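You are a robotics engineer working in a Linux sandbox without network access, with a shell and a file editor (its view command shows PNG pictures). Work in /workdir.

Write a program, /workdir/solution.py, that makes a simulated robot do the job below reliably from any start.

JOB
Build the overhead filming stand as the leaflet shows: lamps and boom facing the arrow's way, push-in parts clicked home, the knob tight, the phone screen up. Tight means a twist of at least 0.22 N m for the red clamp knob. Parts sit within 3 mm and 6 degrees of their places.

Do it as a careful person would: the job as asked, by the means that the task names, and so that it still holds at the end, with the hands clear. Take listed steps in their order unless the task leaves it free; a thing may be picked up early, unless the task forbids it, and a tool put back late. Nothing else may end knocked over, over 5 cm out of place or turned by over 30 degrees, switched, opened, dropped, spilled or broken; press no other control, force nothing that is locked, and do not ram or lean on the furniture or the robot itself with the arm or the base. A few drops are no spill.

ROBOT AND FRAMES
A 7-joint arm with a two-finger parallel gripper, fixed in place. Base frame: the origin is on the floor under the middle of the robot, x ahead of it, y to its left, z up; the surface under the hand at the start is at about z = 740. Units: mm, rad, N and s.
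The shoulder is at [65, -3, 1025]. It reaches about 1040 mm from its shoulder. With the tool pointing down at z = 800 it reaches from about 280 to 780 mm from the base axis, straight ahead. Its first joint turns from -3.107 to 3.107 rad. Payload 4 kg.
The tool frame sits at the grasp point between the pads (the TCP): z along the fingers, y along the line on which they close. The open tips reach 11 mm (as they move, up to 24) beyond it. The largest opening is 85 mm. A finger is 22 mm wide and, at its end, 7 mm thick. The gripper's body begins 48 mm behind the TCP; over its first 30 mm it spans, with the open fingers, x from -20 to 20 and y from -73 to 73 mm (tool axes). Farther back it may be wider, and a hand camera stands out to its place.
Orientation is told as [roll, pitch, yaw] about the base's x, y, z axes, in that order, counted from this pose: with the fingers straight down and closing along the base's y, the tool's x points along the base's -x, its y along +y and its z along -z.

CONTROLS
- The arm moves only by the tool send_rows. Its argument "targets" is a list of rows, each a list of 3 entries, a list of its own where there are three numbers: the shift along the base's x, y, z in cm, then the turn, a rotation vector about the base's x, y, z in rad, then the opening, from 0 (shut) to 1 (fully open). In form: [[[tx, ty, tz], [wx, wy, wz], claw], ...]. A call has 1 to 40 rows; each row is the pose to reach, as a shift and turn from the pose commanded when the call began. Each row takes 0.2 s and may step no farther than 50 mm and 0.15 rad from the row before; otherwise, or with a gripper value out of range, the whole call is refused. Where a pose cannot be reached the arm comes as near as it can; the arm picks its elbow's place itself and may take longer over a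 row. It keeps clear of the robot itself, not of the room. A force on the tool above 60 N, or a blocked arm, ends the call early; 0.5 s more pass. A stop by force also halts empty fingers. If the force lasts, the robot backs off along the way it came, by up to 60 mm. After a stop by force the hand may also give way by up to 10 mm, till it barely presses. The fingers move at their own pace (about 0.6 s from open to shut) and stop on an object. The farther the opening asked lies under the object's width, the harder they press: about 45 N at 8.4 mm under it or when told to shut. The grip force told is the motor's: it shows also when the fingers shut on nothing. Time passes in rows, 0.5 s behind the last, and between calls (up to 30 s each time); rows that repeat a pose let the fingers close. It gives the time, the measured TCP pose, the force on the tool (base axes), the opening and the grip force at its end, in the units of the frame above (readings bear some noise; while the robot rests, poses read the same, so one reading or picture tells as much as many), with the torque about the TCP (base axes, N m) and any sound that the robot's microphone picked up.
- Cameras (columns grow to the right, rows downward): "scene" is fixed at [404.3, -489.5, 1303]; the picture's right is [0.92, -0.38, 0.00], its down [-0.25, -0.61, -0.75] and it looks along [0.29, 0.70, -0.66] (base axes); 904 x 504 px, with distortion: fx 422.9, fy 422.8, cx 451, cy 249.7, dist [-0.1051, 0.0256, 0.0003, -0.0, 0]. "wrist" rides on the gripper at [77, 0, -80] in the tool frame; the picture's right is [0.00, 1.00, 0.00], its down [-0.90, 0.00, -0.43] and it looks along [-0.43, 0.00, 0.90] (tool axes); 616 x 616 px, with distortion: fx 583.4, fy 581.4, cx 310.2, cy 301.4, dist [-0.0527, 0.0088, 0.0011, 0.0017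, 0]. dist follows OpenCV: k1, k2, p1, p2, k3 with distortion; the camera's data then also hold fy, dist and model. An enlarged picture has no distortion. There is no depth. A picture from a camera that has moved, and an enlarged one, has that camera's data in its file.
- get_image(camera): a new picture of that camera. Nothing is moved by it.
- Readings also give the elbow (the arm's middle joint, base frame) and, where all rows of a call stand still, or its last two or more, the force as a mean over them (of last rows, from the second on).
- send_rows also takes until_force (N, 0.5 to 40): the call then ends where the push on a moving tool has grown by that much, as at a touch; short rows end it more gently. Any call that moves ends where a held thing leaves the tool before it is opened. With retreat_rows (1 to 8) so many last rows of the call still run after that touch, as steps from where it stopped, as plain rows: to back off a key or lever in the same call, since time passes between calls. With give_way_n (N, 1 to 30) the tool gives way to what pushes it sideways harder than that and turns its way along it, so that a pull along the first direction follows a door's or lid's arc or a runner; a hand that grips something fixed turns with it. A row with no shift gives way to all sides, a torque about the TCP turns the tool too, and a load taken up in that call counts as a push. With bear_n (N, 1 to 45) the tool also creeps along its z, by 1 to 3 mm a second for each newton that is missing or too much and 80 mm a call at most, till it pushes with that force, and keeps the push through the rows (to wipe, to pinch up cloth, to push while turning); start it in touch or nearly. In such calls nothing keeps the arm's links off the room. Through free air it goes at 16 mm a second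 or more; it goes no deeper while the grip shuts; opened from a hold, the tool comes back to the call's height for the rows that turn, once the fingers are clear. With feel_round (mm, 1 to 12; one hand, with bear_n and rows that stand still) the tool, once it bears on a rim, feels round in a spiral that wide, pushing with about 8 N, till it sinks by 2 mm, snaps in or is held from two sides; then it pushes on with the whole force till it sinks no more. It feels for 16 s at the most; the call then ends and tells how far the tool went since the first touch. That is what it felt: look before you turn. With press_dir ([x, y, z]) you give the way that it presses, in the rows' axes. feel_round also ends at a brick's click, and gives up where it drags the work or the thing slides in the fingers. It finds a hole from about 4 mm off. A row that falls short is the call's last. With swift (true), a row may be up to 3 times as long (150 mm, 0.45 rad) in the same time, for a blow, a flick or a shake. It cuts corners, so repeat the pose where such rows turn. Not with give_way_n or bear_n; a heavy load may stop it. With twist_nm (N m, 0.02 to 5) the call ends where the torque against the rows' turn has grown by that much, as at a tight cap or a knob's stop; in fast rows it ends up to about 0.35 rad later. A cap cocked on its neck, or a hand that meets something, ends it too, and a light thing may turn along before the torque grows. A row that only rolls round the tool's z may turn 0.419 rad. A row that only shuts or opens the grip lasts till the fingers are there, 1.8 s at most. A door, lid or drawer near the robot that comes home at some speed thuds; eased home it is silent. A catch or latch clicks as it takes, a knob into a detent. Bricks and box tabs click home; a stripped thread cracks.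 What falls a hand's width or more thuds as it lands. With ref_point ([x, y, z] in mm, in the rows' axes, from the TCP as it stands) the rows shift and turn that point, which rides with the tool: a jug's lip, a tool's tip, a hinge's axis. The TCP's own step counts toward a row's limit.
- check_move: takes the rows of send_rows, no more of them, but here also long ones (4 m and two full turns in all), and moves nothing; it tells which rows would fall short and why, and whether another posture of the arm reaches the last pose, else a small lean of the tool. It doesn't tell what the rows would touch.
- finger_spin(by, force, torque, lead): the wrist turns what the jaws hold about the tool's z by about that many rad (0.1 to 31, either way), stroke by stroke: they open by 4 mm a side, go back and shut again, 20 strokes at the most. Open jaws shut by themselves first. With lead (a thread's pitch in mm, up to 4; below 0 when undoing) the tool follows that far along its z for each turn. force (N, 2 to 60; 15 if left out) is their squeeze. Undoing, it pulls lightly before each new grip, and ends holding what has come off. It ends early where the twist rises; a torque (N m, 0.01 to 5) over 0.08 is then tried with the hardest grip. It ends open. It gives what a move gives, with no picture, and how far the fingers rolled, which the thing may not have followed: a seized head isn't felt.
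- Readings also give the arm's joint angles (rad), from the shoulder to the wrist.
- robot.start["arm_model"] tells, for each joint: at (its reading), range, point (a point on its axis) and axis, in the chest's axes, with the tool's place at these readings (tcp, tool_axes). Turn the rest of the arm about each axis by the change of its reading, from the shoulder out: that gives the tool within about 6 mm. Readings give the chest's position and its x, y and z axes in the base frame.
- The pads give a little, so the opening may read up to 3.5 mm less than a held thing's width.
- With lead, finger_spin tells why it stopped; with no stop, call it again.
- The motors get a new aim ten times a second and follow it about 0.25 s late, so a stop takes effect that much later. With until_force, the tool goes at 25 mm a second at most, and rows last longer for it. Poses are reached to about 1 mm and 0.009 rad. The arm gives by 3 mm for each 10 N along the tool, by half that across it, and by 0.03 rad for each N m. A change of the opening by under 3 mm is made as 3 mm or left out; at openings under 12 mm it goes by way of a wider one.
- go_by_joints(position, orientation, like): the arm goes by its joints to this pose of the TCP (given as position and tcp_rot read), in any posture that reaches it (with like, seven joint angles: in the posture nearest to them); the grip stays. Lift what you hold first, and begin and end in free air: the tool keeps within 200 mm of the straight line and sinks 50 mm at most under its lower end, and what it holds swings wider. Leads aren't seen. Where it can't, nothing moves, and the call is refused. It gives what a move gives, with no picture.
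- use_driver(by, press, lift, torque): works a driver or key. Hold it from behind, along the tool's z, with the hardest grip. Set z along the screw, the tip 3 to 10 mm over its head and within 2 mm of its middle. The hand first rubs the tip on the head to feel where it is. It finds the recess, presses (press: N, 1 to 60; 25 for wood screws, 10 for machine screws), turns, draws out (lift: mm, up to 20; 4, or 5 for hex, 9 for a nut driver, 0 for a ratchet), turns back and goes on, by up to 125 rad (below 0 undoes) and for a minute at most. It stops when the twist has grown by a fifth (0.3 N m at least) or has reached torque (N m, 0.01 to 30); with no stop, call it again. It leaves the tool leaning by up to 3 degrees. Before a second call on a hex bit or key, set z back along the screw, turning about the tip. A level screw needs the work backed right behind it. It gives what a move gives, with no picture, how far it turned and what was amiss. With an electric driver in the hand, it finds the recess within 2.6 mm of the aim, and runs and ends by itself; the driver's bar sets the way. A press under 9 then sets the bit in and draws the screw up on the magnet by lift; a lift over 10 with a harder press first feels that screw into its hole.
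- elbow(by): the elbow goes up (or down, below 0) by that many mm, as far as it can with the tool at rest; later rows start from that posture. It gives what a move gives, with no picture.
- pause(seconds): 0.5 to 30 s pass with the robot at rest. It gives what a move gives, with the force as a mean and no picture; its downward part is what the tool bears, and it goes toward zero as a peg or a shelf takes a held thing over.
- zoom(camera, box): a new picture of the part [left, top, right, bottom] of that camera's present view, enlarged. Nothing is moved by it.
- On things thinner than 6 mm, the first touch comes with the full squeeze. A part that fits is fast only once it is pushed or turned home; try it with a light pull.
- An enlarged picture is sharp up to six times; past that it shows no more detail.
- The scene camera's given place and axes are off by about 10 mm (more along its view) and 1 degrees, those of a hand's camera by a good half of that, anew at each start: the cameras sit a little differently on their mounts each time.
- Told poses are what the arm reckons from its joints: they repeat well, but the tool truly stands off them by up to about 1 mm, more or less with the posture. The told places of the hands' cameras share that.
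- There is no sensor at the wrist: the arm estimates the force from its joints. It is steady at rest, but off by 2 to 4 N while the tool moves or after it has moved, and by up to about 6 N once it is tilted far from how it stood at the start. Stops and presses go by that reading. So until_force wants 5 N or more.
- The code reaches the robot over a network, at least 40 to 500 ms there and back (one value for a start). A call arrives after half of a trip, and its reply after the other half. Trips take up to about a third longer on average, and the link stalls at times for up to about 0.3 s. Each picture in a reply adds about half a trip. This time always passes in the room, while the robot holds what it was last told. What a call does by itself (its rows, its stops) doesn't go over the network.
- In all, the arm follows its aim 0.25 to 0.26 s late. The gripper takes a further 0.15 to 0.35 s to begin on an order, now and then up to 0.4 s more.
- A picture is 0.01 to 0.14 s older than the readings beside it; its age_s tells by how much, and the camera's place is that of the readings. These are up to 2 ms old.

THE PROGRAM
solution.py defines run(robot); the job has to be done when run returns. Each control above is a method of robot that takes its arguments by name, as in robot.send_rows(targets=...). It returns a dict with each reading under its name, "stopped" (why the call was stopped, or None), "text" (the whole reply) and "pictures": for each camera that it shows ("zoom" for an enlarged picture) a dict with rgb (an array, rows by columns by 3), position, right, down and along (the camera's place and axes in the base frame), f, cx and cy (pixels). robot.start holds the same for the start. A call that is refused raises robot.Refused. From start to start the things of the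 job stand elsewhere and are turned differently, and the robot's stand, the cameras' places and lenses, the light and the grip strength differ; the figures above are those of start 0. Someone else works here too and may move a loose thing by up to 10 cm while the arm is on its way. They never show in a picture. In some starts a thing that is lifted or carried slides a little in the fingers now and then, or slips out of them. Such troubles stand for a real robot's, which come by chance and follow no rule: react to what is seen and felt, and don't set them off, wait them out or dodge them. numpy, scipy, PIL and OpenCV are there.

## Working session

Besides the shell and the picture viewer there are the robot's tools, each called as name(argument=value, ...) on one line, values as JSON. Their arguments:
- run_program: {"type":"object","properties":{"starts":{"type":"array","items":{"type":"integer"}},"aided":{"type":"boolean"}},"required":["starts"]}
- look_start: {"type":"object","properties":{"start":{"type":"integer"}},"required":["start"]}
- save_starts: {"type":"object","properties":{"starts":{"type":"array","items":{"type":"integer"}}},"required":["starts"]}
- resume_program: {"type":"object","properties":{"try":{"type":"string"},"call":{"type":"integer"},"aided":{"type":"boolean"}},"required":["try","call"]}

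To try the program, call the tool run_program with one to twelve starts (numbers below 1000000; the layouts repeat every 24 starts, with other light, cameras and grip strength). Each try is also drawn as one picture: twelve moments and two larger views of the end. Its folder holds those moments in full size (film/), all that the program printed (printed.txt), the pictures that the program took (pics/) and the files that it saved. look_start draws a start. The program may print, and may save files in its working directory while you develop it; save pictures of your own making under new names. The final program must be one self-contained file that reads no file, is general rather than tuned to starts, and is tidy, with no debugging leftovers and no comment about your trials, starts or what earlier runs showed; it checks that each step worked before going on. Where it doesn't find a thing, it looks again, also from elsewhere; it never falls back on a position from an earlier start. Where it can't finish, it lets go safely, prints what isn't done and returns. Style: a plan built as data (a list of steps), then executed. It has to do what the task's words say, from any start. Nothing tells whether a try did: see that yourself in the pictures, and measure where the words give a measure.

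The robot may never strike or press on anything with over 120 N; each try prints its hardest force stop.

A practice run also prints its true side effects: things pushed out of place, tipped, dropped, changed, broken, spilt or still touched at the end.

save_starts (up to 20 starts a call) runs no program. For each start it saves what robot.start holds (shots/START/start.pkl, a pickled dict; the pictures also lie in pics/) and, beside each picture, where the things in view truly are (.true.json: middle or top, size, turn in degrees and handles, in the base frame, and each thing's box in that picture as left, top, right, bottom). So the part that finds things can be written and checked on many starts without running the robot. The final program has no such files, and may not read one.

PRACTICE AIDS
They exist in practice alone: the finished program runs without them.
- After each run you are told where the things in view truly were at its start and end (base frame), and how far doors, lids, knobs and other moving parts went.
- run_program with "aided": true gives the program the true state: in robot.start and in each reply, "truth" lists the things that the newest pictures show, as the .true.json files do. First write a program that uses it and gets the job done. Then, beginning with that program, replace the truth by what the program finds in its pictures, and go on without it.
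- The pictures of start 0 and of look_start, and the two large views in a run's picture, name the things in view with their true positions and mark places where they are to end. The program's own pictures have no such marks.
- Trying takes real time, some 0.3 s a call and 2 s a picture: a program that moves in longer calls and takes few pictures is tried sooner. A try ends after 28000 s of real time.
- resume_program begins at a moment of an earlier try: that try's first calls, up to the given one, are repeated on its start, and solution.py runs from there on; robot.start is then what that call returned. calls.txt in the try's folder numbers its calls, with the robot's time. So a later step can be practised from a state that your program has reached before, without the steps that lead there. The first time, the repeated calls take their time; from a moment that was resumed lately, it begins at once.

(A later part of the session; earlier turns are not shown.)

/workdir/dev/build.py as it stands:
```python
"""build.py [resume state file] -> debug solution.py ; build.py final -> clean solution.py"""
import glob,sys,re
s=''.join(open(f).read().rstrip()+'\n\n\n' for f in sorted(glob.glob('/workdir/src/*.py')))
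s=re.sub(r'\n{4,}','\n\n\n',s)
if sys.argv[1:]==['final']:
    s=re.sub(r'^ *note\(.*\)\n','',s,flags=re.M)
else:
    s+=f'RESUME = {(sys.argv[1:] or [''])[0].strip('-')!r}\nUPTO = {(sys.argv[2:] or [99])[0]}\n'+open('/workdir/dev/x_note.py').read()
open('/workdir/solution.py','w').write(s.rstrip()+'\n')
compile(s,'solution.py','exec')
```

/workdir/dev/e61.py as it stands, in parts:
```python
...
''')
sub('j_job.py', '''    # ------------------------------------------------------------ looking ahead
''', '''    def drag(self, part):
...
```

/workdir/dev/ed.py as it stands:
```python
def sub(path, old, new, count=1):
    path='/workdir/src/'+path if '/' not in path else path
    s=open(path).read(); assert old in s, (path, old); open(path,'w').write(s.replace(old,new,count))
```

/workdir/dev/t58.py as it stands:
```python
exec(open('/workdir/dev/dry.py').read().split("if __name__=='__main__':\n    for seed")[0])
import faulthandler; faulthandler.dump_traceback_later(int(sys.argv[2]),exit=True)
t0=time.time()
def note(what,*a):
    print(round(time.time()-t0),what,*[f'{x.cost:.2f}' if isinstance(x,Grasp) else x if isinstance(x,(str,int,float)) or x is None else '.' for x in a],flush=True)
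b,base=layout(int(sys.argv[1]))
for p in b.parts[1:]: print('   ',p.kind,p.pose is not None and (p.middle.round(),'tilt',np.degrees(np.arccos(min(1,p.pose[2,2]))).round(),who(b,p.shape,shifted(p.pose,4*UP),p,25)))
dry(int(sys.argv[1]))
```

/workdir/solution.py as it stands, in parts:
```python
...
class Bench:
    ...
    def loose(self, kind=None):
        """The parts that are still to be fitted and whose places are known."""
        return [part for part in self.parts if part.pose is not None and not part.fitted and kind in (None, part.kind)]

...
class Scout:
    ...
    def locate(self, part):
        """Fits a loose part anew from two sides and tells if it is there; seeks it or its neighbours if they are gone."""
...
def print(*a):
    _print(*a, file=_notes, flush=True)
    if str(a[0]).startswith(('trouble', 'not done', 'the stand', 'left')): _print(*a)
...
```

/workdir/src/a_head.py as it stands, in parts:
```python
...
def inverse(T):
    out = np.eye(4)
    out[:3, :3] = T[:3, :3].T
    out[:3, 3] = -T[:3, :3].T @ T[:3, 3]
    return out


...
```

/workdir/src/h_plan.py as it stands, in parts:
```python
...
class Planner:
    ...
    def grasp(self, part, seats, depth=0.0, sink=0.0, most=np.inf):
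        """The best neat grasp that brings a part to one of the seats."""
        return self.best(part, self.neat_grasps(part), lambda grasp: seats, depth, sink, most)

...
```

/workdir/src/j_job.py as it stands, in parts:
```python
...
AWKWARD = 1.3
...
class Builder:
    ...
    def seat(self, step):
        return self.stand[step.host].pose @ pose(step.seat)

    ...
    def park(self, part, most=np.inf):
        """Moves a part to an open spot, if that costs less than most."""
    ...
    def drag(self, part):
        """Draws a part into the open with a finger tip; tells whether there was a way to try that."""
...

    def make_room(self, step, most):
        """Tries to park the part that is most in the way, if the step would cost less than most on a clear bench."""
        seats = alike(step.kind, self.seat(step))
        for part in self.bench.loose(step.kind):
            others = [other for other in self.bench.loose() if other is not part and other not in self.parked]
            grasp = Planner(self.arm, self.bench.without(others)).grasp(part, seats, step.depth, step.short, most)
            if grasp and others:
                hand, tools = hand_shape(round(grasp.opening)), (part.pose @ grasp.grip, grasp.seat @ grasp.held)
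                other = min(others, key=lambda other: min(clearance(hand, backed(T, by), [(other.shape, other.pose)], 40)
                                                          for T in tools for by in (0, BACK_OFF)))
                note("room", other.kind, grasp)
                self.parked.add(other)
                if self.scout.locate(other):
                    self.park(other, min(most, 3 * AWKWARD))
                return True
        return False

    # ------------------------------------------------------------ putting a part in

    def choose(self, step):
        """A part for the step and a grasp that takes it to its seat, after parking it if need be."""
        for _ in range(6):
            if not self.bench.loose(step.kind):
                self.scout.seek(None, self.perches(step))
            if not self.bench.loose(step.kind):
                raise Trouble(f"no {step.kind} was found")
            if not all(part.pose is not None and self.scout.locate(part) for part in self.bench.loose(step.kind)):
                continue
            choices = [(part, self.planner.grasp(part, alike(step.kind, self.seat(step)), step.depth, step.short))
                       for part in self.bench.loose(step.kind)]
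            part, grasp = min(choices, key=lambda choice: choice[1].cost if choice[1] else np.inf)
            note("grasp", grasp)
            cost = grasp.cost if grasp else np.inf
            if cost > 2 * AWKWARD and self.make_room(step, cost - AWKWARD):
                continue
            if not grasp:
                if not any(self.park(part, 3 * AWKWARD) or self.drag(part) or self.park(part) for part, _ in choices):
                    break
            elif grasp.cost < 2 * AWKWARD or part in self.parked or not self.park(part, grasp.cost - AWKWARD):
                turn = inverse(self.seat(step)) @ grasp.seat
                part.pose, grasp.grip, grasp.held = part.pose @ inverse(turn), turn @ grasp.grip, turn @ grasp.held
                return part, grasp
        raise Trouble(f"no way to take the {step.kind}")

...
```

```bash
cd /workdir; grep -nE "survey|found|ahead|park|seek|search|locate phone|STEP|trouble" runs/033_start91/notes.txt | cut -c1-260 | head -60; for r in runs/03[345]_start* runs/040_start*; do [ -f $r/notes.txt ] && echo $r $(grep -m1 -n "STEP 0" $r/notes.txt | cut -c1-60) "| phone:" $(grep -m1 "found phone" $r/notes.txt); done
```

```text
1:  [1] search for ['cradle', 'boom', 'phone', 'knob', 'weight', 'weight', 'lamp', 'lamp', 'column', 'microphone'] in 9 views
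2:  found cradle 1 0.57 [ 534.73 -100.92  762.41]
3:  found boom 1 0.73 [ 682.05 -166.63  777.17]
4:  found phone 1 0.6 [ 696.07 -154.84  744.81]
5:  found knob 1 0.63 [563.89 266.04 756.85]
6:  found weight 1 0.79 [509.98 196.03 756.47]
7:  found weight 1 0.65 [394.38 194.11 750.67]
8:  found lamp 1 0.58 [669.53 239.71 798.01]
9:  found lamp 1 0.55 [737.66 339.48 787.87]
10:  found column 1 0.56 [683.85  27.03 833.63]
11:  found microphone 1 0.6 [733.47 137.85 782.84]
12:  survey crad [ 535 -101  762] t0; boom [ 682 -167  777] t0; phon [ 696 -155  745] t5; knob [564 266 757] t0; weig [510 196 756] t0; weig [394 194 751] t14; lamp [670 240 798] t0; lamp [738 339 788] t0; colu [684  27 834] t0; micr [733 138 783] t0
13:STEP 0 microphone after call 32 t 64.3 wall 328 cpu 52 {'elbow': 2, 'send_rows': 34, 'get_image': 22, 'zoom': 11}
14:  ahead cradle 0.73
15:  ahead boom 1.28
16:  ahead phone inf
17:  ahead knob 0.0
18:  ahead weight 0.0
19:  ahead weight 0.01
38:STEP 1 left lamp after call 64 t 164.7 wall 616 cpu 189 {'elbow': 2, 'send_rows': 121, 'get_image': 36, 'zoom': 19}
39:  ahead phone inf
61:STEP 2 right lamp after call 107 t 306.1 wall 903 cpu 306 {'elbow': 2, 'send_rows': 260, 'get_image': 53, 'zoom': 26}
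62:  ahead phone inf
82:STEP 3 column after call 143 t 423.9 wall 1166 cpu 450 {'elbow': 2, 'send_rows': 357, 'get_image': 65, 'zoom': 34}
83:  ahead phone inf
102:STEP 4 boom after call 175 t 525.2 wall 1405 cpu 586 {'elbow': 2, 'send_rows': 441, 'get_image': 78, 'zoom': 40}
103:  ahead phone inf
117:STEP 5 knob after call 200 t 620.6 wall 1658 cpu 729 {'elbow': 2, 'send_rows': 510, 'get_image': 86, 'zoom': 46}
118:  ahead phone inf
153:STEP 6 lower weight after call 327 t 963.8 wall 2313 cpu 852 {'elbow': 5, 'send_rows': 1023, 'get_image': 94, 'zoom': 53}
154:  ahead phone inf
171:STEP 7 upper weight after call 354 t 1054.0 wall 2517 cpu 975 {'elbow': 5, 'send_rows': 1086, 'get_image': 107, 'zoom': 59}
172:  ahead phone inf
187:STEP 8 cradle after call 377 t 1134.6 wall 2721 cpu 1100 {'elbow': 5, 'send_rows': 1149, 'get_image': 116, 'zoom': 65}
188:  ahead phone inf
211:STEP 9 phone after call 414 t 1263.0 wall 3010 cpu 1234 {'elbow': 5, 'send_rows': 1287, 'get_image': 128, 'zoom': 71}
212:  [89] locate phone m 0.36 d [-0.13 11.56  1.04] [4.6 0.9 2.2] at [ 696.   -143.62  741.67] rpy [  -0.    0. -180.]
213:  [90] search for ['phone'] in 4 views
214:  found phone 1 0.63 [ 555.11 -284.94  762.67]
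215:  seek phon [ 555 -285  763] t0
216:  [91] locate phone m 0.72 d [ 0.07 -0.3  -0.09] [-0.  0. -0.] at [ 555.18 -285.24  758.38] rpy [ -0.  -0. -90.]
runs/033_start85 13:STEP 0 microphone after call 33 t 54.6 wall 295 cpu 52 {' | phone: found phone 1 0.77 [ 605.24 -334.99 762.88]
runs/033_start86 13:STEP 0 microphone after call 31 t 52.9 wall 350 cpu 54 {' | phone: found phone 1 0.68 [ 554.66 -334.37 762.94]
runs/033_start87 13:STEP 0 microphone after call 34 t 56.1 wall 338 cpu 51 {' | phone: found phone 1 0.75 [ 604.88 -334.67 762.67]
runs/033_start88 13:STEP 0 microphone after call 31 t 55.3 wall 329 cpu 50 {' | phone: found phone 1 0.73 [ 555.85 -183.54 763.44]
runs/033_start89 13:STEP 0 microphone after call 31 t 52.9 wall 295 cpu 52 {' | phone: found phone 1 0.74 [ 554.81 -284.54 763.43]
runs/033_start90 13:STEP 0 microphone after call 33 t 63.6 wall 324 cpu 49 {' | phone: found phone 1 0.75 [ 554.19 -283.74 763.76]
runs/033_start91 13:STEP 0 microphone after call 32 t 64.3 wall 328 cpu 52 {' | phone: found phone 1 0.6 [ 696.07 -154.84 744.81]
runs/033_start92 13:STEP 0 microphone after call 33 t 52.3 wall 328 cpu 52 {' | phone: found phone 1 0.66 [ 555.16 -335.59 758.35]
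runs/033_start93 13:STEP 0 microphone after call 33 t 58.5 wall 336 cpu 52 {' | phone: found phone 1 0.72 [ 555.05 -285.51 762.81]
runs/033_start94 13:STEP 0 microphone after call 31 t 52.3 wall 315 cpu 53 {' | phone: found phone 1 0.75 [ 555.25 -384.49 762.71]
runs/033_start95 13:STEP 0 microphone after call 31 t 58.6 wall 319 cpu 51 {' | phone: found phone 1 0.72 [ 606.62 -233.73 763.83]
runs/033_start96 16:STEP 0 microphone after call 50 t 107.4 wall 421 cpu 85 { | phone: found phone 1 0.77 [ 555.14 -234.35 763.23]
runs/034_start100 13:STEP 0 microphone after call 33 t 56.9 wall 306 cpu 46 {' | phone: found phone 1 0.75 [ 554.95 -334.58 762.72]
runs/034_start101 13:STEP 0 microphone after call 33 t 55.2 wall 299 cpu 48 {' | phone: found phone 1 0.75 [ 605.36 -285.13 761.83]
runs/034_start102 13:STEP 0 microphone after call 32 t 47.7 wall 263 cpu 47 {' | phone: found phone 1 0.61 [-236.11 -506.23 762.07]
runs/034_start103 13:STEP 0 microphone after call 33 t 62.4 wall 308 cpu 45 {' | phone: found phone 1 0.77 [ 554.64 -285.26 762.74]
runs/034_start104 13:STEP 0 microphone after call 31 t 49.2 wall 297 cpu 47 {' | phone: found phone 1 0.69 [ 555.2 -385.53 762.97]
runs/034_start105 18:STEP 0 microphone after call 50 t 114.9 wall 405 cpu 104 | phone: found phone 1 0.75 [ 554.85 -285.7 762.8 ]
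runs/034_start106 13:STEP 0 microphone after call 35 t 58.2 wall 325 cpu 51 {' | phone: found phone 1 0.63 [ 556.88 -384.99 761.87]
runs/034_start107 13:STEP 0 microphone after call 33 t 52.0 wall 299 cpu 47 {' | phone: found phone 1 0.74 [ 554.65 -284.5 762.87]
runs/034_start108 18:STEP 0 microphone after call 50 t 122.5 wall 415 cpu 85 { | phone: found phone 1 0.75 [ 555.49 -284.37 763.58]
runs/034_start97 13:STEP 0 microphone after call 34 t 54.6 wall 287 cpu 48 {' | phone: found phone 1 0.66 [ 604.99 -285.15 762.68]
runs/034_start98 17:STEP 0 microphone after call 53 t 124.4 wall 504 cpu 152 | phone: found phone 1 0.74 [ 555.58 -283.98 763. ]
runs/034_start99 13:STEP 0 microphone after call 34 t 55.9 wall 281 cpu 46 {' | phone: found phone 1 0.72 [ 604.01 -283.46 762.88]
runs/040_start121 13:STEP 0 microphone after call 31 t 44.5 wall 286 cpu 46 {' | phone: found phone 1 0.77 [ 604.68 -284.57 763.72]
runs/040_start122 17:STEP 0 microphone after call 52 t 139.4 wall 509 cpu 147 | phone: found phone 1 0.75 [ 554.69 -284.3 763.12]
runs/040_start123 13:STEP 0 microphone after call 32 t 59.8 wall 261 cpu 45 {' | phone: found phone 1 0.75 [ 605. -284.64 763.01]
runs/040_start124 13:STEP 0 microphone after call 34 t 62.5 wall 304 cpu 47 {' | phone: found phone 1 0.7 [ 554.74 -334.57 762.83]
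runs/040_start125 13:STEP 0 microphone after call 31 t 49.2 wall 294 cpu 45 {' | phone: found phone 1 0.79 [ 605.44 -285.9 763.8 ]
runs/040_start126 13:STEP 0 microphone after call 32 t 50.8 wall 304 cpu 46 {' | phone: found phone 1 0.73 [-235.05 -505.58 762.52]
runs/040_start127 13:STEP 0 microphone after call 33 t 52.5 wall 291 cpu 44 {' | phone: found phone 1 0.73 [ 554.53 -283.45 761.86]
runs/040_start128 13:STEP 0 microphone after call 33 t 56.3 wall 321 cpu 48 {' | phone: found phone 1 0.67 [ 554.79 -384.28 762.87]
runs/040_start129 18:STEP 0 microphone after call 50 t 119.5 wall 459 cpu 107 | phone: found phone 1 0.76 [ 554.85 -284.81 762.59]
runs/040_start130 13:STEP 0 microphone after call 33 t 59.6 wall 324 cpu 46 {' | phone: found phone 1 0.57 [ 555.37 -381.43 764.72]
runs/040_start131 13:STEP 0 microphone after call 31 t 49.3 wall 187 cpu 42 {' | phone: found phone 1 0.72 [ 555.39 -284.91 763.11]
runs/040_start132 18:STEP 0 microphone after call 52 t 124.7 wall 430 cpu 85 { | phone: found phone 1 0.77 [ 554.72 -285.48 763.75]
```

```bash
cd /workdir; export OMP_NUM_THREADS=1; ls -d runs/033_start* runs/034_start* | sed -n 21p; python3 dev/t58.py 1020 100 2>&1 | grep -v pressed | head -40; for r in runs/034_start108 runs/040_start132; do echo $r; grep -nE "survey|park|drag|grasp c|grasp N|STEP|trouble" $r/notes.txt | cut -c1-330 | head -24; done
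```

```text
runs/034_start108
    cradle (array([ 518., -131.,  763.]), 'tilt', np.float64(0.0), {'board': np.float64(3.6), 'table': np.float64(4.5)})
    boom (array([ 690., -203.,  778.]), 'tilt', np.float64(0.0), {'board': np.float64(4.3), 'table': np.float64(4.3)})
    phone (array([ 555., -284.,  764.]), 'tilt', np.float64(0.0), {'board': np.float64(4.3), 'table': np.float64(13.3)})
    knob (array([585., 245., 757.]), 'tilt', np.float64(0.0), {'board': np.float64(3.5), 'table': np.float64(3.5)})
    weight (array([521., 184., 757.]), 'tilt', np.float64(0.0), {'board': np.float64(3.4), 'table': np.float64(3.4)})
    weight (array([353., 208., 751.]), 'tilt', np.float64(11.0), {'table': np.float64(2.7)})
    lamp (array([651., 268., 797.]), 'tilt', np.float64(0.0), {'board': np.float64(4.6), 'table': np.float64(4.6)})
    lamp (array([919., 218., 752.]), 'tilt', np.float64(87.0), {'table': np.float64(4.3)})
    column (array([583., 140., 834.]), 'tilt', np.float64(0.0), {'board': np.float64(3.6), 'foot': np.float64(21.8), 'table': np.float64(3.6)})
    microphone (array([698.,  91., 760.]), 'tilt', np.float64(85.0), {'board': np.float64(3.7), 'foot': np.float64(19.1), 'table': np.float64(3.7)})
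0 ahead cradle 0.9630485717778808
0 ahead boom 0.0001897104484738245
0 ahead phone 0.0003509144298956347
1 ahead knob 0.00019241301025200481
1 ahead weight 0.001332150225481994
1 ahead weight 0.008458727493860037
9 grasp 4.22
10 room column 0.88
10 park column 0.01
11 grasp 0.88
12 grasp 0.03
12 grasp 0.75
13 grasp 0.01
13 grasp 0.00
13 grasp 0.00
14 grasp 0.00
15 grasp 0.01
15 grasp 0.96
16 grasp 0.00
1020 ok 16
runs/034_start108
17:  survey crad [ 518 -131  763] t0; boom [ 690 -203  778] t0; phon [ 555 -284  764] t0; knob [585 245 757] t0; weig [521 184 757] t0; weig [353 208 751] t11; lamp [651 268 797] t0; lamp [919 218 752] t87; colu [583 140 834] t0; micr [698  91 760] t85
18:STEP 0 microphone after call 50 t 122.5 wall 415 cpu 85 {'send_rows': 73, 'get_image': 34, 'zoom': 9}
26:  grasp cost 4.06 w 24 skew 0.00 open 44 grip [20.64 -5.53 69.97] rpy [-180.    87.2  165. ]
27:  park microphone cost 2.19 w 24 skew 0.00 open 44 grip [14.64 -0.   69.28] rpy [180.  -87.2  -0. ]
42:  survey crad [ 518 -131  763] t0; boom [ 690 -203  778] t0; phon [ 555 -284  764] t0; knob [585 245 757] t0; weig [521 184 757] t0; weig [353 208 751] t11; lamp [651 268 797] t0; lamp [919 218 752] t87; colu [583 140 834] t0; micr [ 350 -318  751] t86
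44:  grasp cost 0.75 w 24 skew 0.00 open 44 grip [11.52 -0.   82.89] rpy [  0.  -30.9 180. ]
62:STEP 1 left lamp after call 157 t 441.5 wall 773 cpu 147 {'send_rows': 292, 'get_image': 93, 'zoom': 18, 'elbow': 4}
65:  grasp cost 0.03 w 36 skew 0.00 open 56 grip [ 2.43 -0.   91.36] rpy [  0.  -10.3 180. ]
82:STEP 2 right lamp after call 196 t 523.2 wall 883 cpu 152 {'send_rows': 374, 'get_image': 108, 'zoom': 24, 'elbow': 4}
84:  grasp cost 0.75 w 36 skew 0.00 open 56 grip [10.98 -0.   89.83] rpy [  0.  -30.9 180. ]
104:STEP 3 column after call 234 t 612.7 wall 1002 cpu 156 {'send_rows': 468, 'get_image': 118, 'zoom': 31, 'elbow': 8}
106:  grasp cost 0.01 w 34 skew 0.00 open 54 grip [ -0.    -2.11 148.61] rpy [  0.  -10.3  90. ]
107:  [39] before grasp column m 0.84 d [ 0.69  0.4  -0.24] [0.2 0.  0.2] at [583.73 141.04 750.11] rpy [ -0.    0.2 -96.1]
124:STEP 4 boom after call 269 t 689.5 wall 1093 cpu 159 {'send_rows': 537, 'get_image': 129, 'zoom': 37, 'elbow': 10}
126:  grasp cost 0.00 w 32 skew 0.00 open 52 grip [-0.    0.   27.01] rpy [ 0. -0.  0.]
129:trouble: the boom slipped
137:  grasp cost 0.00 w 32 skew 0.00 open 52 grip [-0.    0.   27.01] rpy [ 0. -0.  0.]
149:STEP 5 knob after call 329 t 834.0 wall 1258 cpu 170 {'send_rows': 648, 'get_image': 160, 'zoom': 44, 'elbow': 16}
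151:  grasp cost 0.00 w 40.6 skew 0.00 open 60.6 grip [-0.   -0.   26.48] rpy [ 0.  0. 45.]
184:STEP 6 lower weight after call 455 t 1117.0 wall 1719 cpu 174 {'send_rows': 1087, 'get_image': 170, 'zoom': 50, 'elbow': 18}
187:  grasp cost 0.00 w 38 skew 0.00 open 58 grip [-0.    0.   25.83] rpy [ 0. -0.  0.]
189:trouble: the fingers closed to 0.0 mm on the weight
197:  grasp cost 0.00 w 38 skew 0.00 open 58 grip [-0.    0.   25.83] rpy [ 0. -0.  0.]
210:STEP 7 upper weight after call 514 t 1246.9 wall 1858 cpu 181 {'send_rows': 1185, 'get_image': 199, 'zoom': 55, 'elbow': 18}
runs/040_start132
17:  survey crad [ 517 -132  762] t0; boom [ 690 -204  778] t0; phon [ 555 -285  764] t0; knob [585 244 758] t0; weig [521 183 757] t0; weig [353 207 749] t0; lamp [652 266 797] t1; lamp [919 216 752] t87; colu [583 139 834] t0; micr [697  89 760] t84
18:STEP 0 microphone after call 52 t 124.7 wall 430 cpu 85 {'send_rows': 104, 'get_image': 48, 'zoom': 14}
26:  grasp cost 4.07 w 24 skew 0.00 open 44 grip [20.64 -5.53 69.99] rpy [-180.    87.2  165. ]
27:  park microphone cost 2.20 w 24 skew 0.00 open 44 grip [14.64 -0.   69.28] rpy [180.  -87.2  -0. ]
32:  grasp cost 0.76 w 24 skew 0.00 open 44 grip [11.52 -0.   82.9 ] rpy [  0.  -30.9 180. ]
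49:STEP 1 left lamp after call 103 t 278.5 wall 633 cpu 103 {'send_rows': 255, 'get_image': 69, 'zoom': 24}
52:  grasp cost 0.03 w 36 skew 0.00 open 56 grip [ 2.43 -0.   91.36] rpy [  0.  -10.3 180. ]
72:STEP 2 right lamp after call 144 t 360.9 wall 749 cpu 108 {'send_rows': 347, 'get_image': 84, 'zoom': 30}
74:  grasp cost 0.76 w 36 skew 0.00 open 56 grip [10.98 -0.   89.78] rpy [  0.  -30.9 180. ]
91:STEP 3 column after call 180 t 438.6 wall 840 cpu 111 {'send_rows': 414, 'get_image': 94, 'zoom': 35, 'elbow': 3}
93:  grasp cost 0.01 w 34 skew 0.00 open 54 grip [  2.11  -0.   148.61] rpy [  0.  -10.3 180. ]
94:  [35] before grasp column m 0.85 d [-0.63  0.68  0.03] [-0.2  0.3  0. ] at [582.75 139.56 750.07] rpy [ -0.3  -0.2 -96.2]
111:STEP 4 boom after call 214 t 505.1 wall 922 cpu 114 {'send_rows': 476, 'get_image': 104, 'zoom': 40, 'elbow': 5}
113:  grasp cost 0.00 w 32 skew 0.00 open 52 grip [-0.    0.   27.01] rpy [ 0. -0.  0.]
125:STEP 5 knob after call 237 t 547.7 wall 987 cpu 117 {'send_rows': 522, 'get_image': 113, 'zoom': 48, 'elbow': 5}
127:  grasp cost 0.00 w 40.6 skew 0.00 open 60.6 grip [-0.   -0.   26.48] rpy [ 0.  0. 45.]
161:STEP 6 lower weight after call 373 t 826.7 wall 1463 cpu 121 {'send_rows': 978, 'get_image': 122, 'zoom': 53, 'elbow': 7}
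164:  grasp cost 0.00 w 38 skew 0.00 open 58 grip [-0.    0.   25.83] rpy [ 0. -0.  0.]
177:STEP 7 upper weight after call 401 t 879.1 wall 1527 cpu 125 {'send_rows': 1022, 'get_image': 134, 'zoom': 57, 'elbow': 7}
179:  grasp cost 0.00 w 38 skew 0.00 open 58 grip [-0.    0.   25.83] rpy [ 0. -0.  0.]
192:STEP 8 cradle after call 425 t 922.4 wall 1578 cpu 127 {'send_rows': 1057, 'get_image': 143, 'zoom': 62, 'elbow': 7}
194:  grasp cost 0.73 w 67 skew 0.00 open 85.0 grip [ 0.   48.   26.92] rpy [  0.  -0. -90.]
195:  [84] before grasp cradle m 0.76 d [ 0.73 -0.48 -0.48] [-0.1  0.4  0. ] at [ 517.89 -132.17  750.33] rpy [  0.4  -0.2 139.9]
224:STEP 9 phone after call 470 t 1012.9 wall 1723 cpu 134 {'send_rows': 1175, 'get_image': 153, 'zoom': 73, 'elbow': 7}
```

```bash
cd /workdir; cat > /tmp/e.py <<'EOF'
exec(open('/workdir/dev/ed.py').read())
s=open('/workdir/src/j_job.py').read()
a=s.index('            cost = grasp.cost if grasp else np.inf\n            if cost > 2'); b=s.index('                turn = inverse(self.seat(step)) @ grasp.seat')
s=s[:a]+'''            if not grasp:
                if not self.make_room(step) and not any(self.free(part) for part, _ in choices):
                    break
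            elif grasp.cost < 2 * AWKWARD or not self.ease(step, part, grasp.cost - AWKWARD):
'''+s[b:]
open('/workdir/src/j_job.py','w').write(s)
sub('j_job.py','def make_room(self, step, most):','def make_room(self, step, most=np.inf):')
sub('j_job.py','''    # ------------------------------------------------------------ putting a part in
''','''    def free(self, part):
        """Tries to get a part out of a spot where no neat grasp reaches it."""
        return self.park(part, 3 * AWKWARD) or self.drag(part) or self.park(part)

    def ease(self, step, part, most):
        """Moves the part, or else what is in its way, if that brings the step's cost under most."""
        return (part not in self.parked and self.park(part, most)) or self.make_room(step, most)

    # ------------------------------------------------------------ putting a part in
''')
sub('j_job.py','''takes it to its seat, after parking it if need be.''','''takes it to its seat, after moving things if need be.''')
EOF
python3 /tmp/e.py; sed -n '/def make_room/,/def insert/p' src/j_job.py; grep -hE "^  park (column|lamp|microphone|boom|phone)" runs/*/notes.txt | cut -c1-110 | sort | uniq -c | sort -k3,3 | head -50
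```

```text
    def make_room(self, step, most=np.inf):
        """Tries to park the part that is most in the way, if the step would cost less than most on a clear bench."""
        seats = alike(step.kind, self.seat(step))
        for part in self.bench.loose(step.kind):
            others = [other for other in self.bench.loose() if other is not part and other not in self.parked]
            grasp = Planner(self.arm, self.bench.without(others)).grasp(part, seats, step.depth, step.short, most)
            if grasp and others:
                hand, tools = hand_shape(round(grasp.opening)), (part.pose @ grasp.grip, grasp.seat @ grasp.held)
                other = min(others, key=lambda other: min(clearance(hand, backed(T, by), [(other.shape, other.pose)], 40)
                                                          for T in tools for by in (0, BACK_OFF)))
                note("room", other.kind, grasp)
                self.parked.add(other)
                if self.scout.locate(other):
                    self.park(other, min(most, 3 * AWKWARD))
                return True
        return False

    def free(self, part):
        """Tries to get a part out of a spot where no neat grasp reaches it."""
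        return self.park(part, 3 * AWKWARD) or self.drag(part) or self.park(part)

    def ease(self, step, part, most):
        """Moves the part, or else what is in its way, if that brings the step's cost under most."""
        return (part not in self.parked and self.park(part, most)) or self.make_room(step, most)

    # ------------------------------------------------------------ putting a part in

    def choose(self, step):
        """A part for the step and a grasp that takes it to its seat, after moving things if need be."""
        for _ in range(6):
            if not self.bench.loose(step.kind):
                self.scout.seek(None, self.perches(step))
            if not self.bench.loose(step.kind):
                raise Trouble(f"no {step.kind} was found")
            if not all(part.pose is not None and self.scout.locate(part) for part in self.bench.loose(step.kind)):
                continue
            choices = [(part, self.planner.grasp(part, alike(step.kind, self.seat(step)), step.depth, step.short))
                       for part in self.bench.loose(step.kind)]
            part, grasp = min(choices, key=lambda choice: choice[1].cost if choice[1] else np.inf)
            note("grasp", grasp)
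            if not grasp:
                if not self.make_room(step) and not any(self.free(part) for part, _ in choices):
                    break
            elif grasp.cost < 2 * AWKWARD or not self.ease(step, part, grasp.cost - AWKWARD):
                turn = inverse(self.seat(step)) @ grasp.seat
                part.pose, grasp.grip, grasp.held = part.pose @ inverse(turn), turn @ grasp.grip, turn @ grasp.held
                return part, grasp
        raise Trouble(f"no way to take the {step.kind}")

    def insert(self, step):
      3   park column None
      1   park lamp cost 0.08 w 36 skew 0.00 open 56 grip [ 2.43 -0.   91.36] rpy [  0.  -10.3 180. ]
      1   park lamp cost 0.09 w 36 skew 0.00 open 56 grip [ 2.43 -0.   91.36] rpy [  0.  -10.3 180. ]
      1   park lamp cost 0.10 w 36 skew 0.00 open 56 grip [ 2.43 -0.   91.36] rpy [  0.  -10.3 180. ]
      1   park lamp cost 5.51 w 36 skew 0.18 open 85.0 grip [ 17.79  17.75 102.38] rpy [ -11.6  -29.2 -176.8]
      1   park lamp cost 5.93 w 36 skew 0.28 open 85.0 grip [ 18.45  16.64 101.54] rpy [ -18.4  -28.2 -172.9]
      1   park lamp cost 6.89 w 36 skew 0.31 open 85.0 grip [17.83 28.67 89.86] rpy [ 19.2 -31.8 177.3]
      1   park lamp cost 7.29 w 36 skew 0.34 open 85.0 grip [19.71 24.74 89.14] rpy [ 19.7 -30.9 179.6]
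     13   park lamp None
      2   park microphone cost 2.19 w 24 skew 0.00 open 44 grip [14.64 -0.   69.28] rpy [180.  -87.2  -0. ]
      2   park microphone cost 2.20 w 24 skew 0.00 open 44 grip [14.64 -0.   69.28] rpy [180.  -87.2  -0. ]
```

```bash
cd /workdir; sed -n '60,200p' dev/x_note.py; export OMP_NUM_THREADS=1; (timeout 400 python3 dev/dry.py 1007 1024 > dev/dry_c.txt 2>&1 ) & (timeout 100 python3 dev/dry.py 42 43; timeout 100 python3 dev/dry.py 1000 1006;  timeout 200 python3 dev/dry.py 20 30) > dev/dry_d.txt 2>&1; wait; cat dev/dry_c.txt dev/dry_d.txt
```

```text
        f = getattr(self._r, name)
        if name in ('start', 'Refused'): return f
        def call(**k):
            t0 = _time.time(); r = f(**k); _n[1] += 1; _T[name] = _T.get(name, 0) + _time.time() - t0
            if name == 'send_rows':
                _log.write(f"{_n[1]} t {r['t']} rows {len(k['targets'])} p {r['position']} rot {r['tcp_rot']} F {r['wrist_force']} M {r['ft_torque']} gap {r['finger_gap']} q {r['joint angles']} stop {r['stopped']}\n"); _log.flush()
            opts = {a: b for a, b in k.items() if a not in ('targets', 'press_dir')}
            if name == 'send_rows':
                extra = [l for l in r['text'].split('\n') if not any(l.startswith(x) for x in ('t:', 'position', 'tcp_rot', 'wrist_force', 'ft_torque', 'finger_gap', 'grip_force', 'joint', 'elbow', 'chest', 'mean'))]
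                if 'bear_n' in opts or extra:
                    print(f"      > {_n[1]} t {r['t']} {opts} F {r['wrist_force']} Mz {r['ft_torque'][2]} gap {r['finger_gap']} p {r['position']}", ' | '.join(extra).replace("the commanded pose now lies on the row's line, as far along as the tool got", '').replace('the force on the tool changed by as much as was asked', 'force')[:260])
            return r
        return call
_run = run
def run(robot):
    robot = _Spy(robot)
    if not RESUME:
        del PLAN[UPTO:]
        return _run(robot)
    d = _pickle.load(open(RESUME, 'rb')); _n[1] = d['call']
    arm = Arm.__new__(Arm); _O['arm'] = arm
    arm.robot, arm.reading, arm.aim, arm.opening, arm.mount, arm.snaps, arm.pops, arm.shoulder = robot, robot.start, d['aim'], d['opening'], d['mount'], d.get('snaps', d.get('clicks')), d.get('pops', 0), d['shoulder']
    arm.load = arm.grip = None; arm.width = 0
    K, size = d['lens']
    arm.lens = View(dict(f=K[0,0], fy=K[1,1], cx=K[0,2], cy=K[1,2], rgb=np.zeros(size, np.uint8), position=[0,0,0], right=[1,0,0], down=[0,1,0], along=[0,0,1]))
    b = Bench(d['board']); b.leaflet = d['leaflet']
    for p, (k, T, f) in zip(b.parts, d['parts']): p.pose, p.fitted = T, f
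    sc = Scout.__new__(Scout); sc.arm, sc.bench, sc.planner = arm, b, Planner(arm, b)
    B = Builder(sc); B.stand = {k: b.parts[i] for k, i in d['stand'].items()}
    print('left', [s.name for s in B.build(PLAN[d['step']:UPTO])]); B.withdraw()
1007 ok 7 park:knob:0.0
1008 ok 7
1009 ok 8
1010 ok 8 park:weight:0.0
1011 ok 42 grasp:- park:lamp:- drag:lamp:y
1012 ok 7 park:weight:0.0
1013 ok 10
1014 ok 8
1015 ok 6
1016 ok 14 park:weight:0.0 grasp:1.9
1017 ok 37 park:knob:0.5
1018 ok 7
1019 ok 10
1020 ok 20 grasp:4.2 park:microphone:2.2
1021 ok 8
1022 ok 13 park:weight:0.0 park:weight:0.0 grasp:2.7 park:column:-
1023 ok 7 park:weight:0.0
42 ok 23 grasp:2.8 park:microphone:- room:column:0.0 park:column:0.0
1000 ok 7 park:cradle:0.0
1001 ok 9
1002 ok 8 park:weight:0.0
1003 ok 9 park:weight:0.0
1004 ok 8 park:cradle:0.0
1005 ok 6 park:cradle:0.0
20 ok 46 park:weight:0.0 grasp:3.1 park:microphone:- room:column:0.0 park:column:0.2 grasp:- park:lamp:- drag:lamp:y
21 ok 5
22 ok 6
23 ok 11 park:weight:0.0
24 ok 7 grasp:1.7
25 ok 7
26 ok 40 park:knob:0.5 park:weight:0.0
```

```bash
cd /workdir; export OMP_NUM_THREADS=1; (python3 dev/t58.py 27 500 > dev/dry_c.txt 2>&1 &); grep -m1 "STEP 0" runs/040_start131/notes.txt; python3 dev/build.py /workdir/runs/040_start131/state0.pkl 4; python3 - <<'EOF'
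s=open('/workdir/solution.py').read()
s=s.replace("    print('left', [s.name","""    for kind in ('column','microphone'):
        p = b.loose(kind)[0]
        print('left', kind, sc.locate(p), bool(B.park(p)), p.middle, sc.locate(p), p.pose)
    print('left', [s.name""")
open('/workdir/solution.py','w').write(s)
EOF
```

```text
STEP 0 microphone after call 31 t 49.3 wall 187 cpu 42 {'send_rows': 45, 'get_image': 29, 'zoom': 11}
```

resume_program(try="040_start131", call=31)

```text
start 131: the program ran to its end; ended at 479 s after 195 calls; force stops 0; side effects: none; picture: runs/041_start131/film.png
truly, at the start (base frame, mm): steel counterweight middle [471.0, 178.0, 756.0], turned -107.0 degrees; steel counterweight middle [543.0, 240.0, 756.0], turned -162.0 degrees; wooden boom middle [708.0, -206.0, 776.0], turned -84.0 degrees; red phone middle [555.0, -285.0, 762.0], turned -90.0 degrees; small fill lamp middle [618.0, 243.0, 795.0], turned 122.0 degrees; small fill lamp middle [678.0, 363.0, 786.0], turned -73.0 degrees; small microphone middle [664.0, -53.0, 791.0], turned -76.0 degrees; square column middle [600.0, -59.0, 833.0], turned 111.0 degrees; red clamp knob middle [345.0, 180.0, 747.0], turned -108.0 degrees; yellow phone cradle middle [492.0, -174.0, 761.0], turned 110.0 degrees; blue iron foot middle [575.0, 43.0, 769.0], turned -90.0 degrees; filming stand parts board middle [595.0, 5.0, 756.0], turned -90.0 degrees
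truly, at the end (base frame, mm): steel counterweight middle [471.0, 178.0, 756.0], turned -107.0 degrees; steel counterweight middle [543.0, 240.0, 756.0], turned -162.0 degrees; wooden boom middle [708.0, -206.0, 776.0], turned -84.0 degrees; red phone middle [555.0, -285.0, 762.0], turned -90.0 degrees; small fill lamp middle [620.0, -1.0, 808.0], turned -90.0 degrees; small fill lamp middle [530.0, -1.0, 808.0], turned -90.0 degrees; small microphone middle [532.0, 83.0, 804.0], turned -72.0 degrees; square column middle [575.0, 35.0, 845.0], turned 90.0 degrees; red clamp knob middle [345.0, 180.0, 747.0], turned -108.0 degrees; yellow phone cradle middle [492.0, -174.0, 761.0], turned 110.0 degrees; blue iron foot middle [575.0, 43.0, 769.0], turned -90.0 degrees
left column True True [340.73 362.94 824.87] True [[  0.87  -0.5   -0.01 341.14]
 [  0.5    0.87   0.   361.92]
 [  0.01  -0.01   1.   741.9 ]
 [  0.     0.     0.     1.  ]]
left microphone True True [ 341.07 -316.94  781.92] True [[   0.76    0.65   -0.    341.62]
 [  -0.65    0.76    0.   -317.37]
 [   0.     -0.      1.    740.19]
 [   0.      0.      0.      1.  ]]
left []
```

```bash
cd /workdir; grep -v pressed dev/dry_c.txt | head -70
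```

```text
    cradle (array([ 610., -134.,  762.]), 'tilt', np.float64(2.0), {'board': np.float64(4.2), 'table': np.float64(4.2)})
    boom (array([ 756., -244.,  776.]), 'tilt', np.float64(1.0), {'board': np.float64(2.4), 'leaflet': np.float64(24.5), 'table': np.float64(2.4), 'easel': np.float64(24.2)})
    phone (array([ 605., -335.,  762.]), 'tilt', np.float64(0.0), {'board': np.float64(3.6), 'table': np.float64(12.6)})
    knob (array([643., 208., 756.]), 'tilt', np.float64(0.0), {'board': np.float64(3.4), 'lamp': np.float64(5.7), 'table': np.float64(3.4)})
    weight (array([562., 143., 756.]), 'tilt', np.float64(0.0), {'board': np.float64(3.4), 'table': np.float64(3.4)})
    weight (array([405., 106., 752.]), 'tilt', np.float64(18.0), {'table': np.float64(2.9)})
    lamp (array([660., 246., 759.]), 'tilt', np.float64(86.0), {'board': np.float64(3.2), 'knob': np.float64(5.9), 'table': np.float64(3.2)})
    lamp (array([970., 167., 751.]), 'tilt', np.float64(87.0), {'table': np.float64(4.3), 'easel': np.float64(3.8)})
    column (array([722.,  22., 833.]), 'tilt', np.float64(0.0), {'board': np.float64(4.1), 'foot': np.float64(14.8), 'microphone': np.float64(17.6), 'table': np.float64(4.1)})
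    microphone (array([745.,  58., 791.]), 'tilt', np.float64(0.0), {'board': np.float64(3.5), 'column': np.float64(17.6), 'table': np.float64(3.5)})
0 ahead cradle inf
0 park cradle 0.00
1 ahead boom inf
26 park boom 1.00
27 ahead phone 0.0005564370450237335
27 ahead knob 0.0018785527681341471
27 ahead weight 0.0025919264841779716
28 ahead weight 0.01772302801949939
38 grasp 2.91
44 park microphone None
45 room column 0.01
45 park column 0.01
46 grasp 0.01
46 ahead cradle 0.0005556376415259617
46 ahead boom 0.03175395656975655
49 grasp 2.46
50 grasp None
85 park lamp None
88 drag lamp .
88 grasp 0.82
89 grasp 0.01
89 grasp 0.03
89 grasp 0.00
90 grasp 0.00
91 grasp 0.02
91 grasp 0.00
91 grasp 0.00
27 ok 91
```

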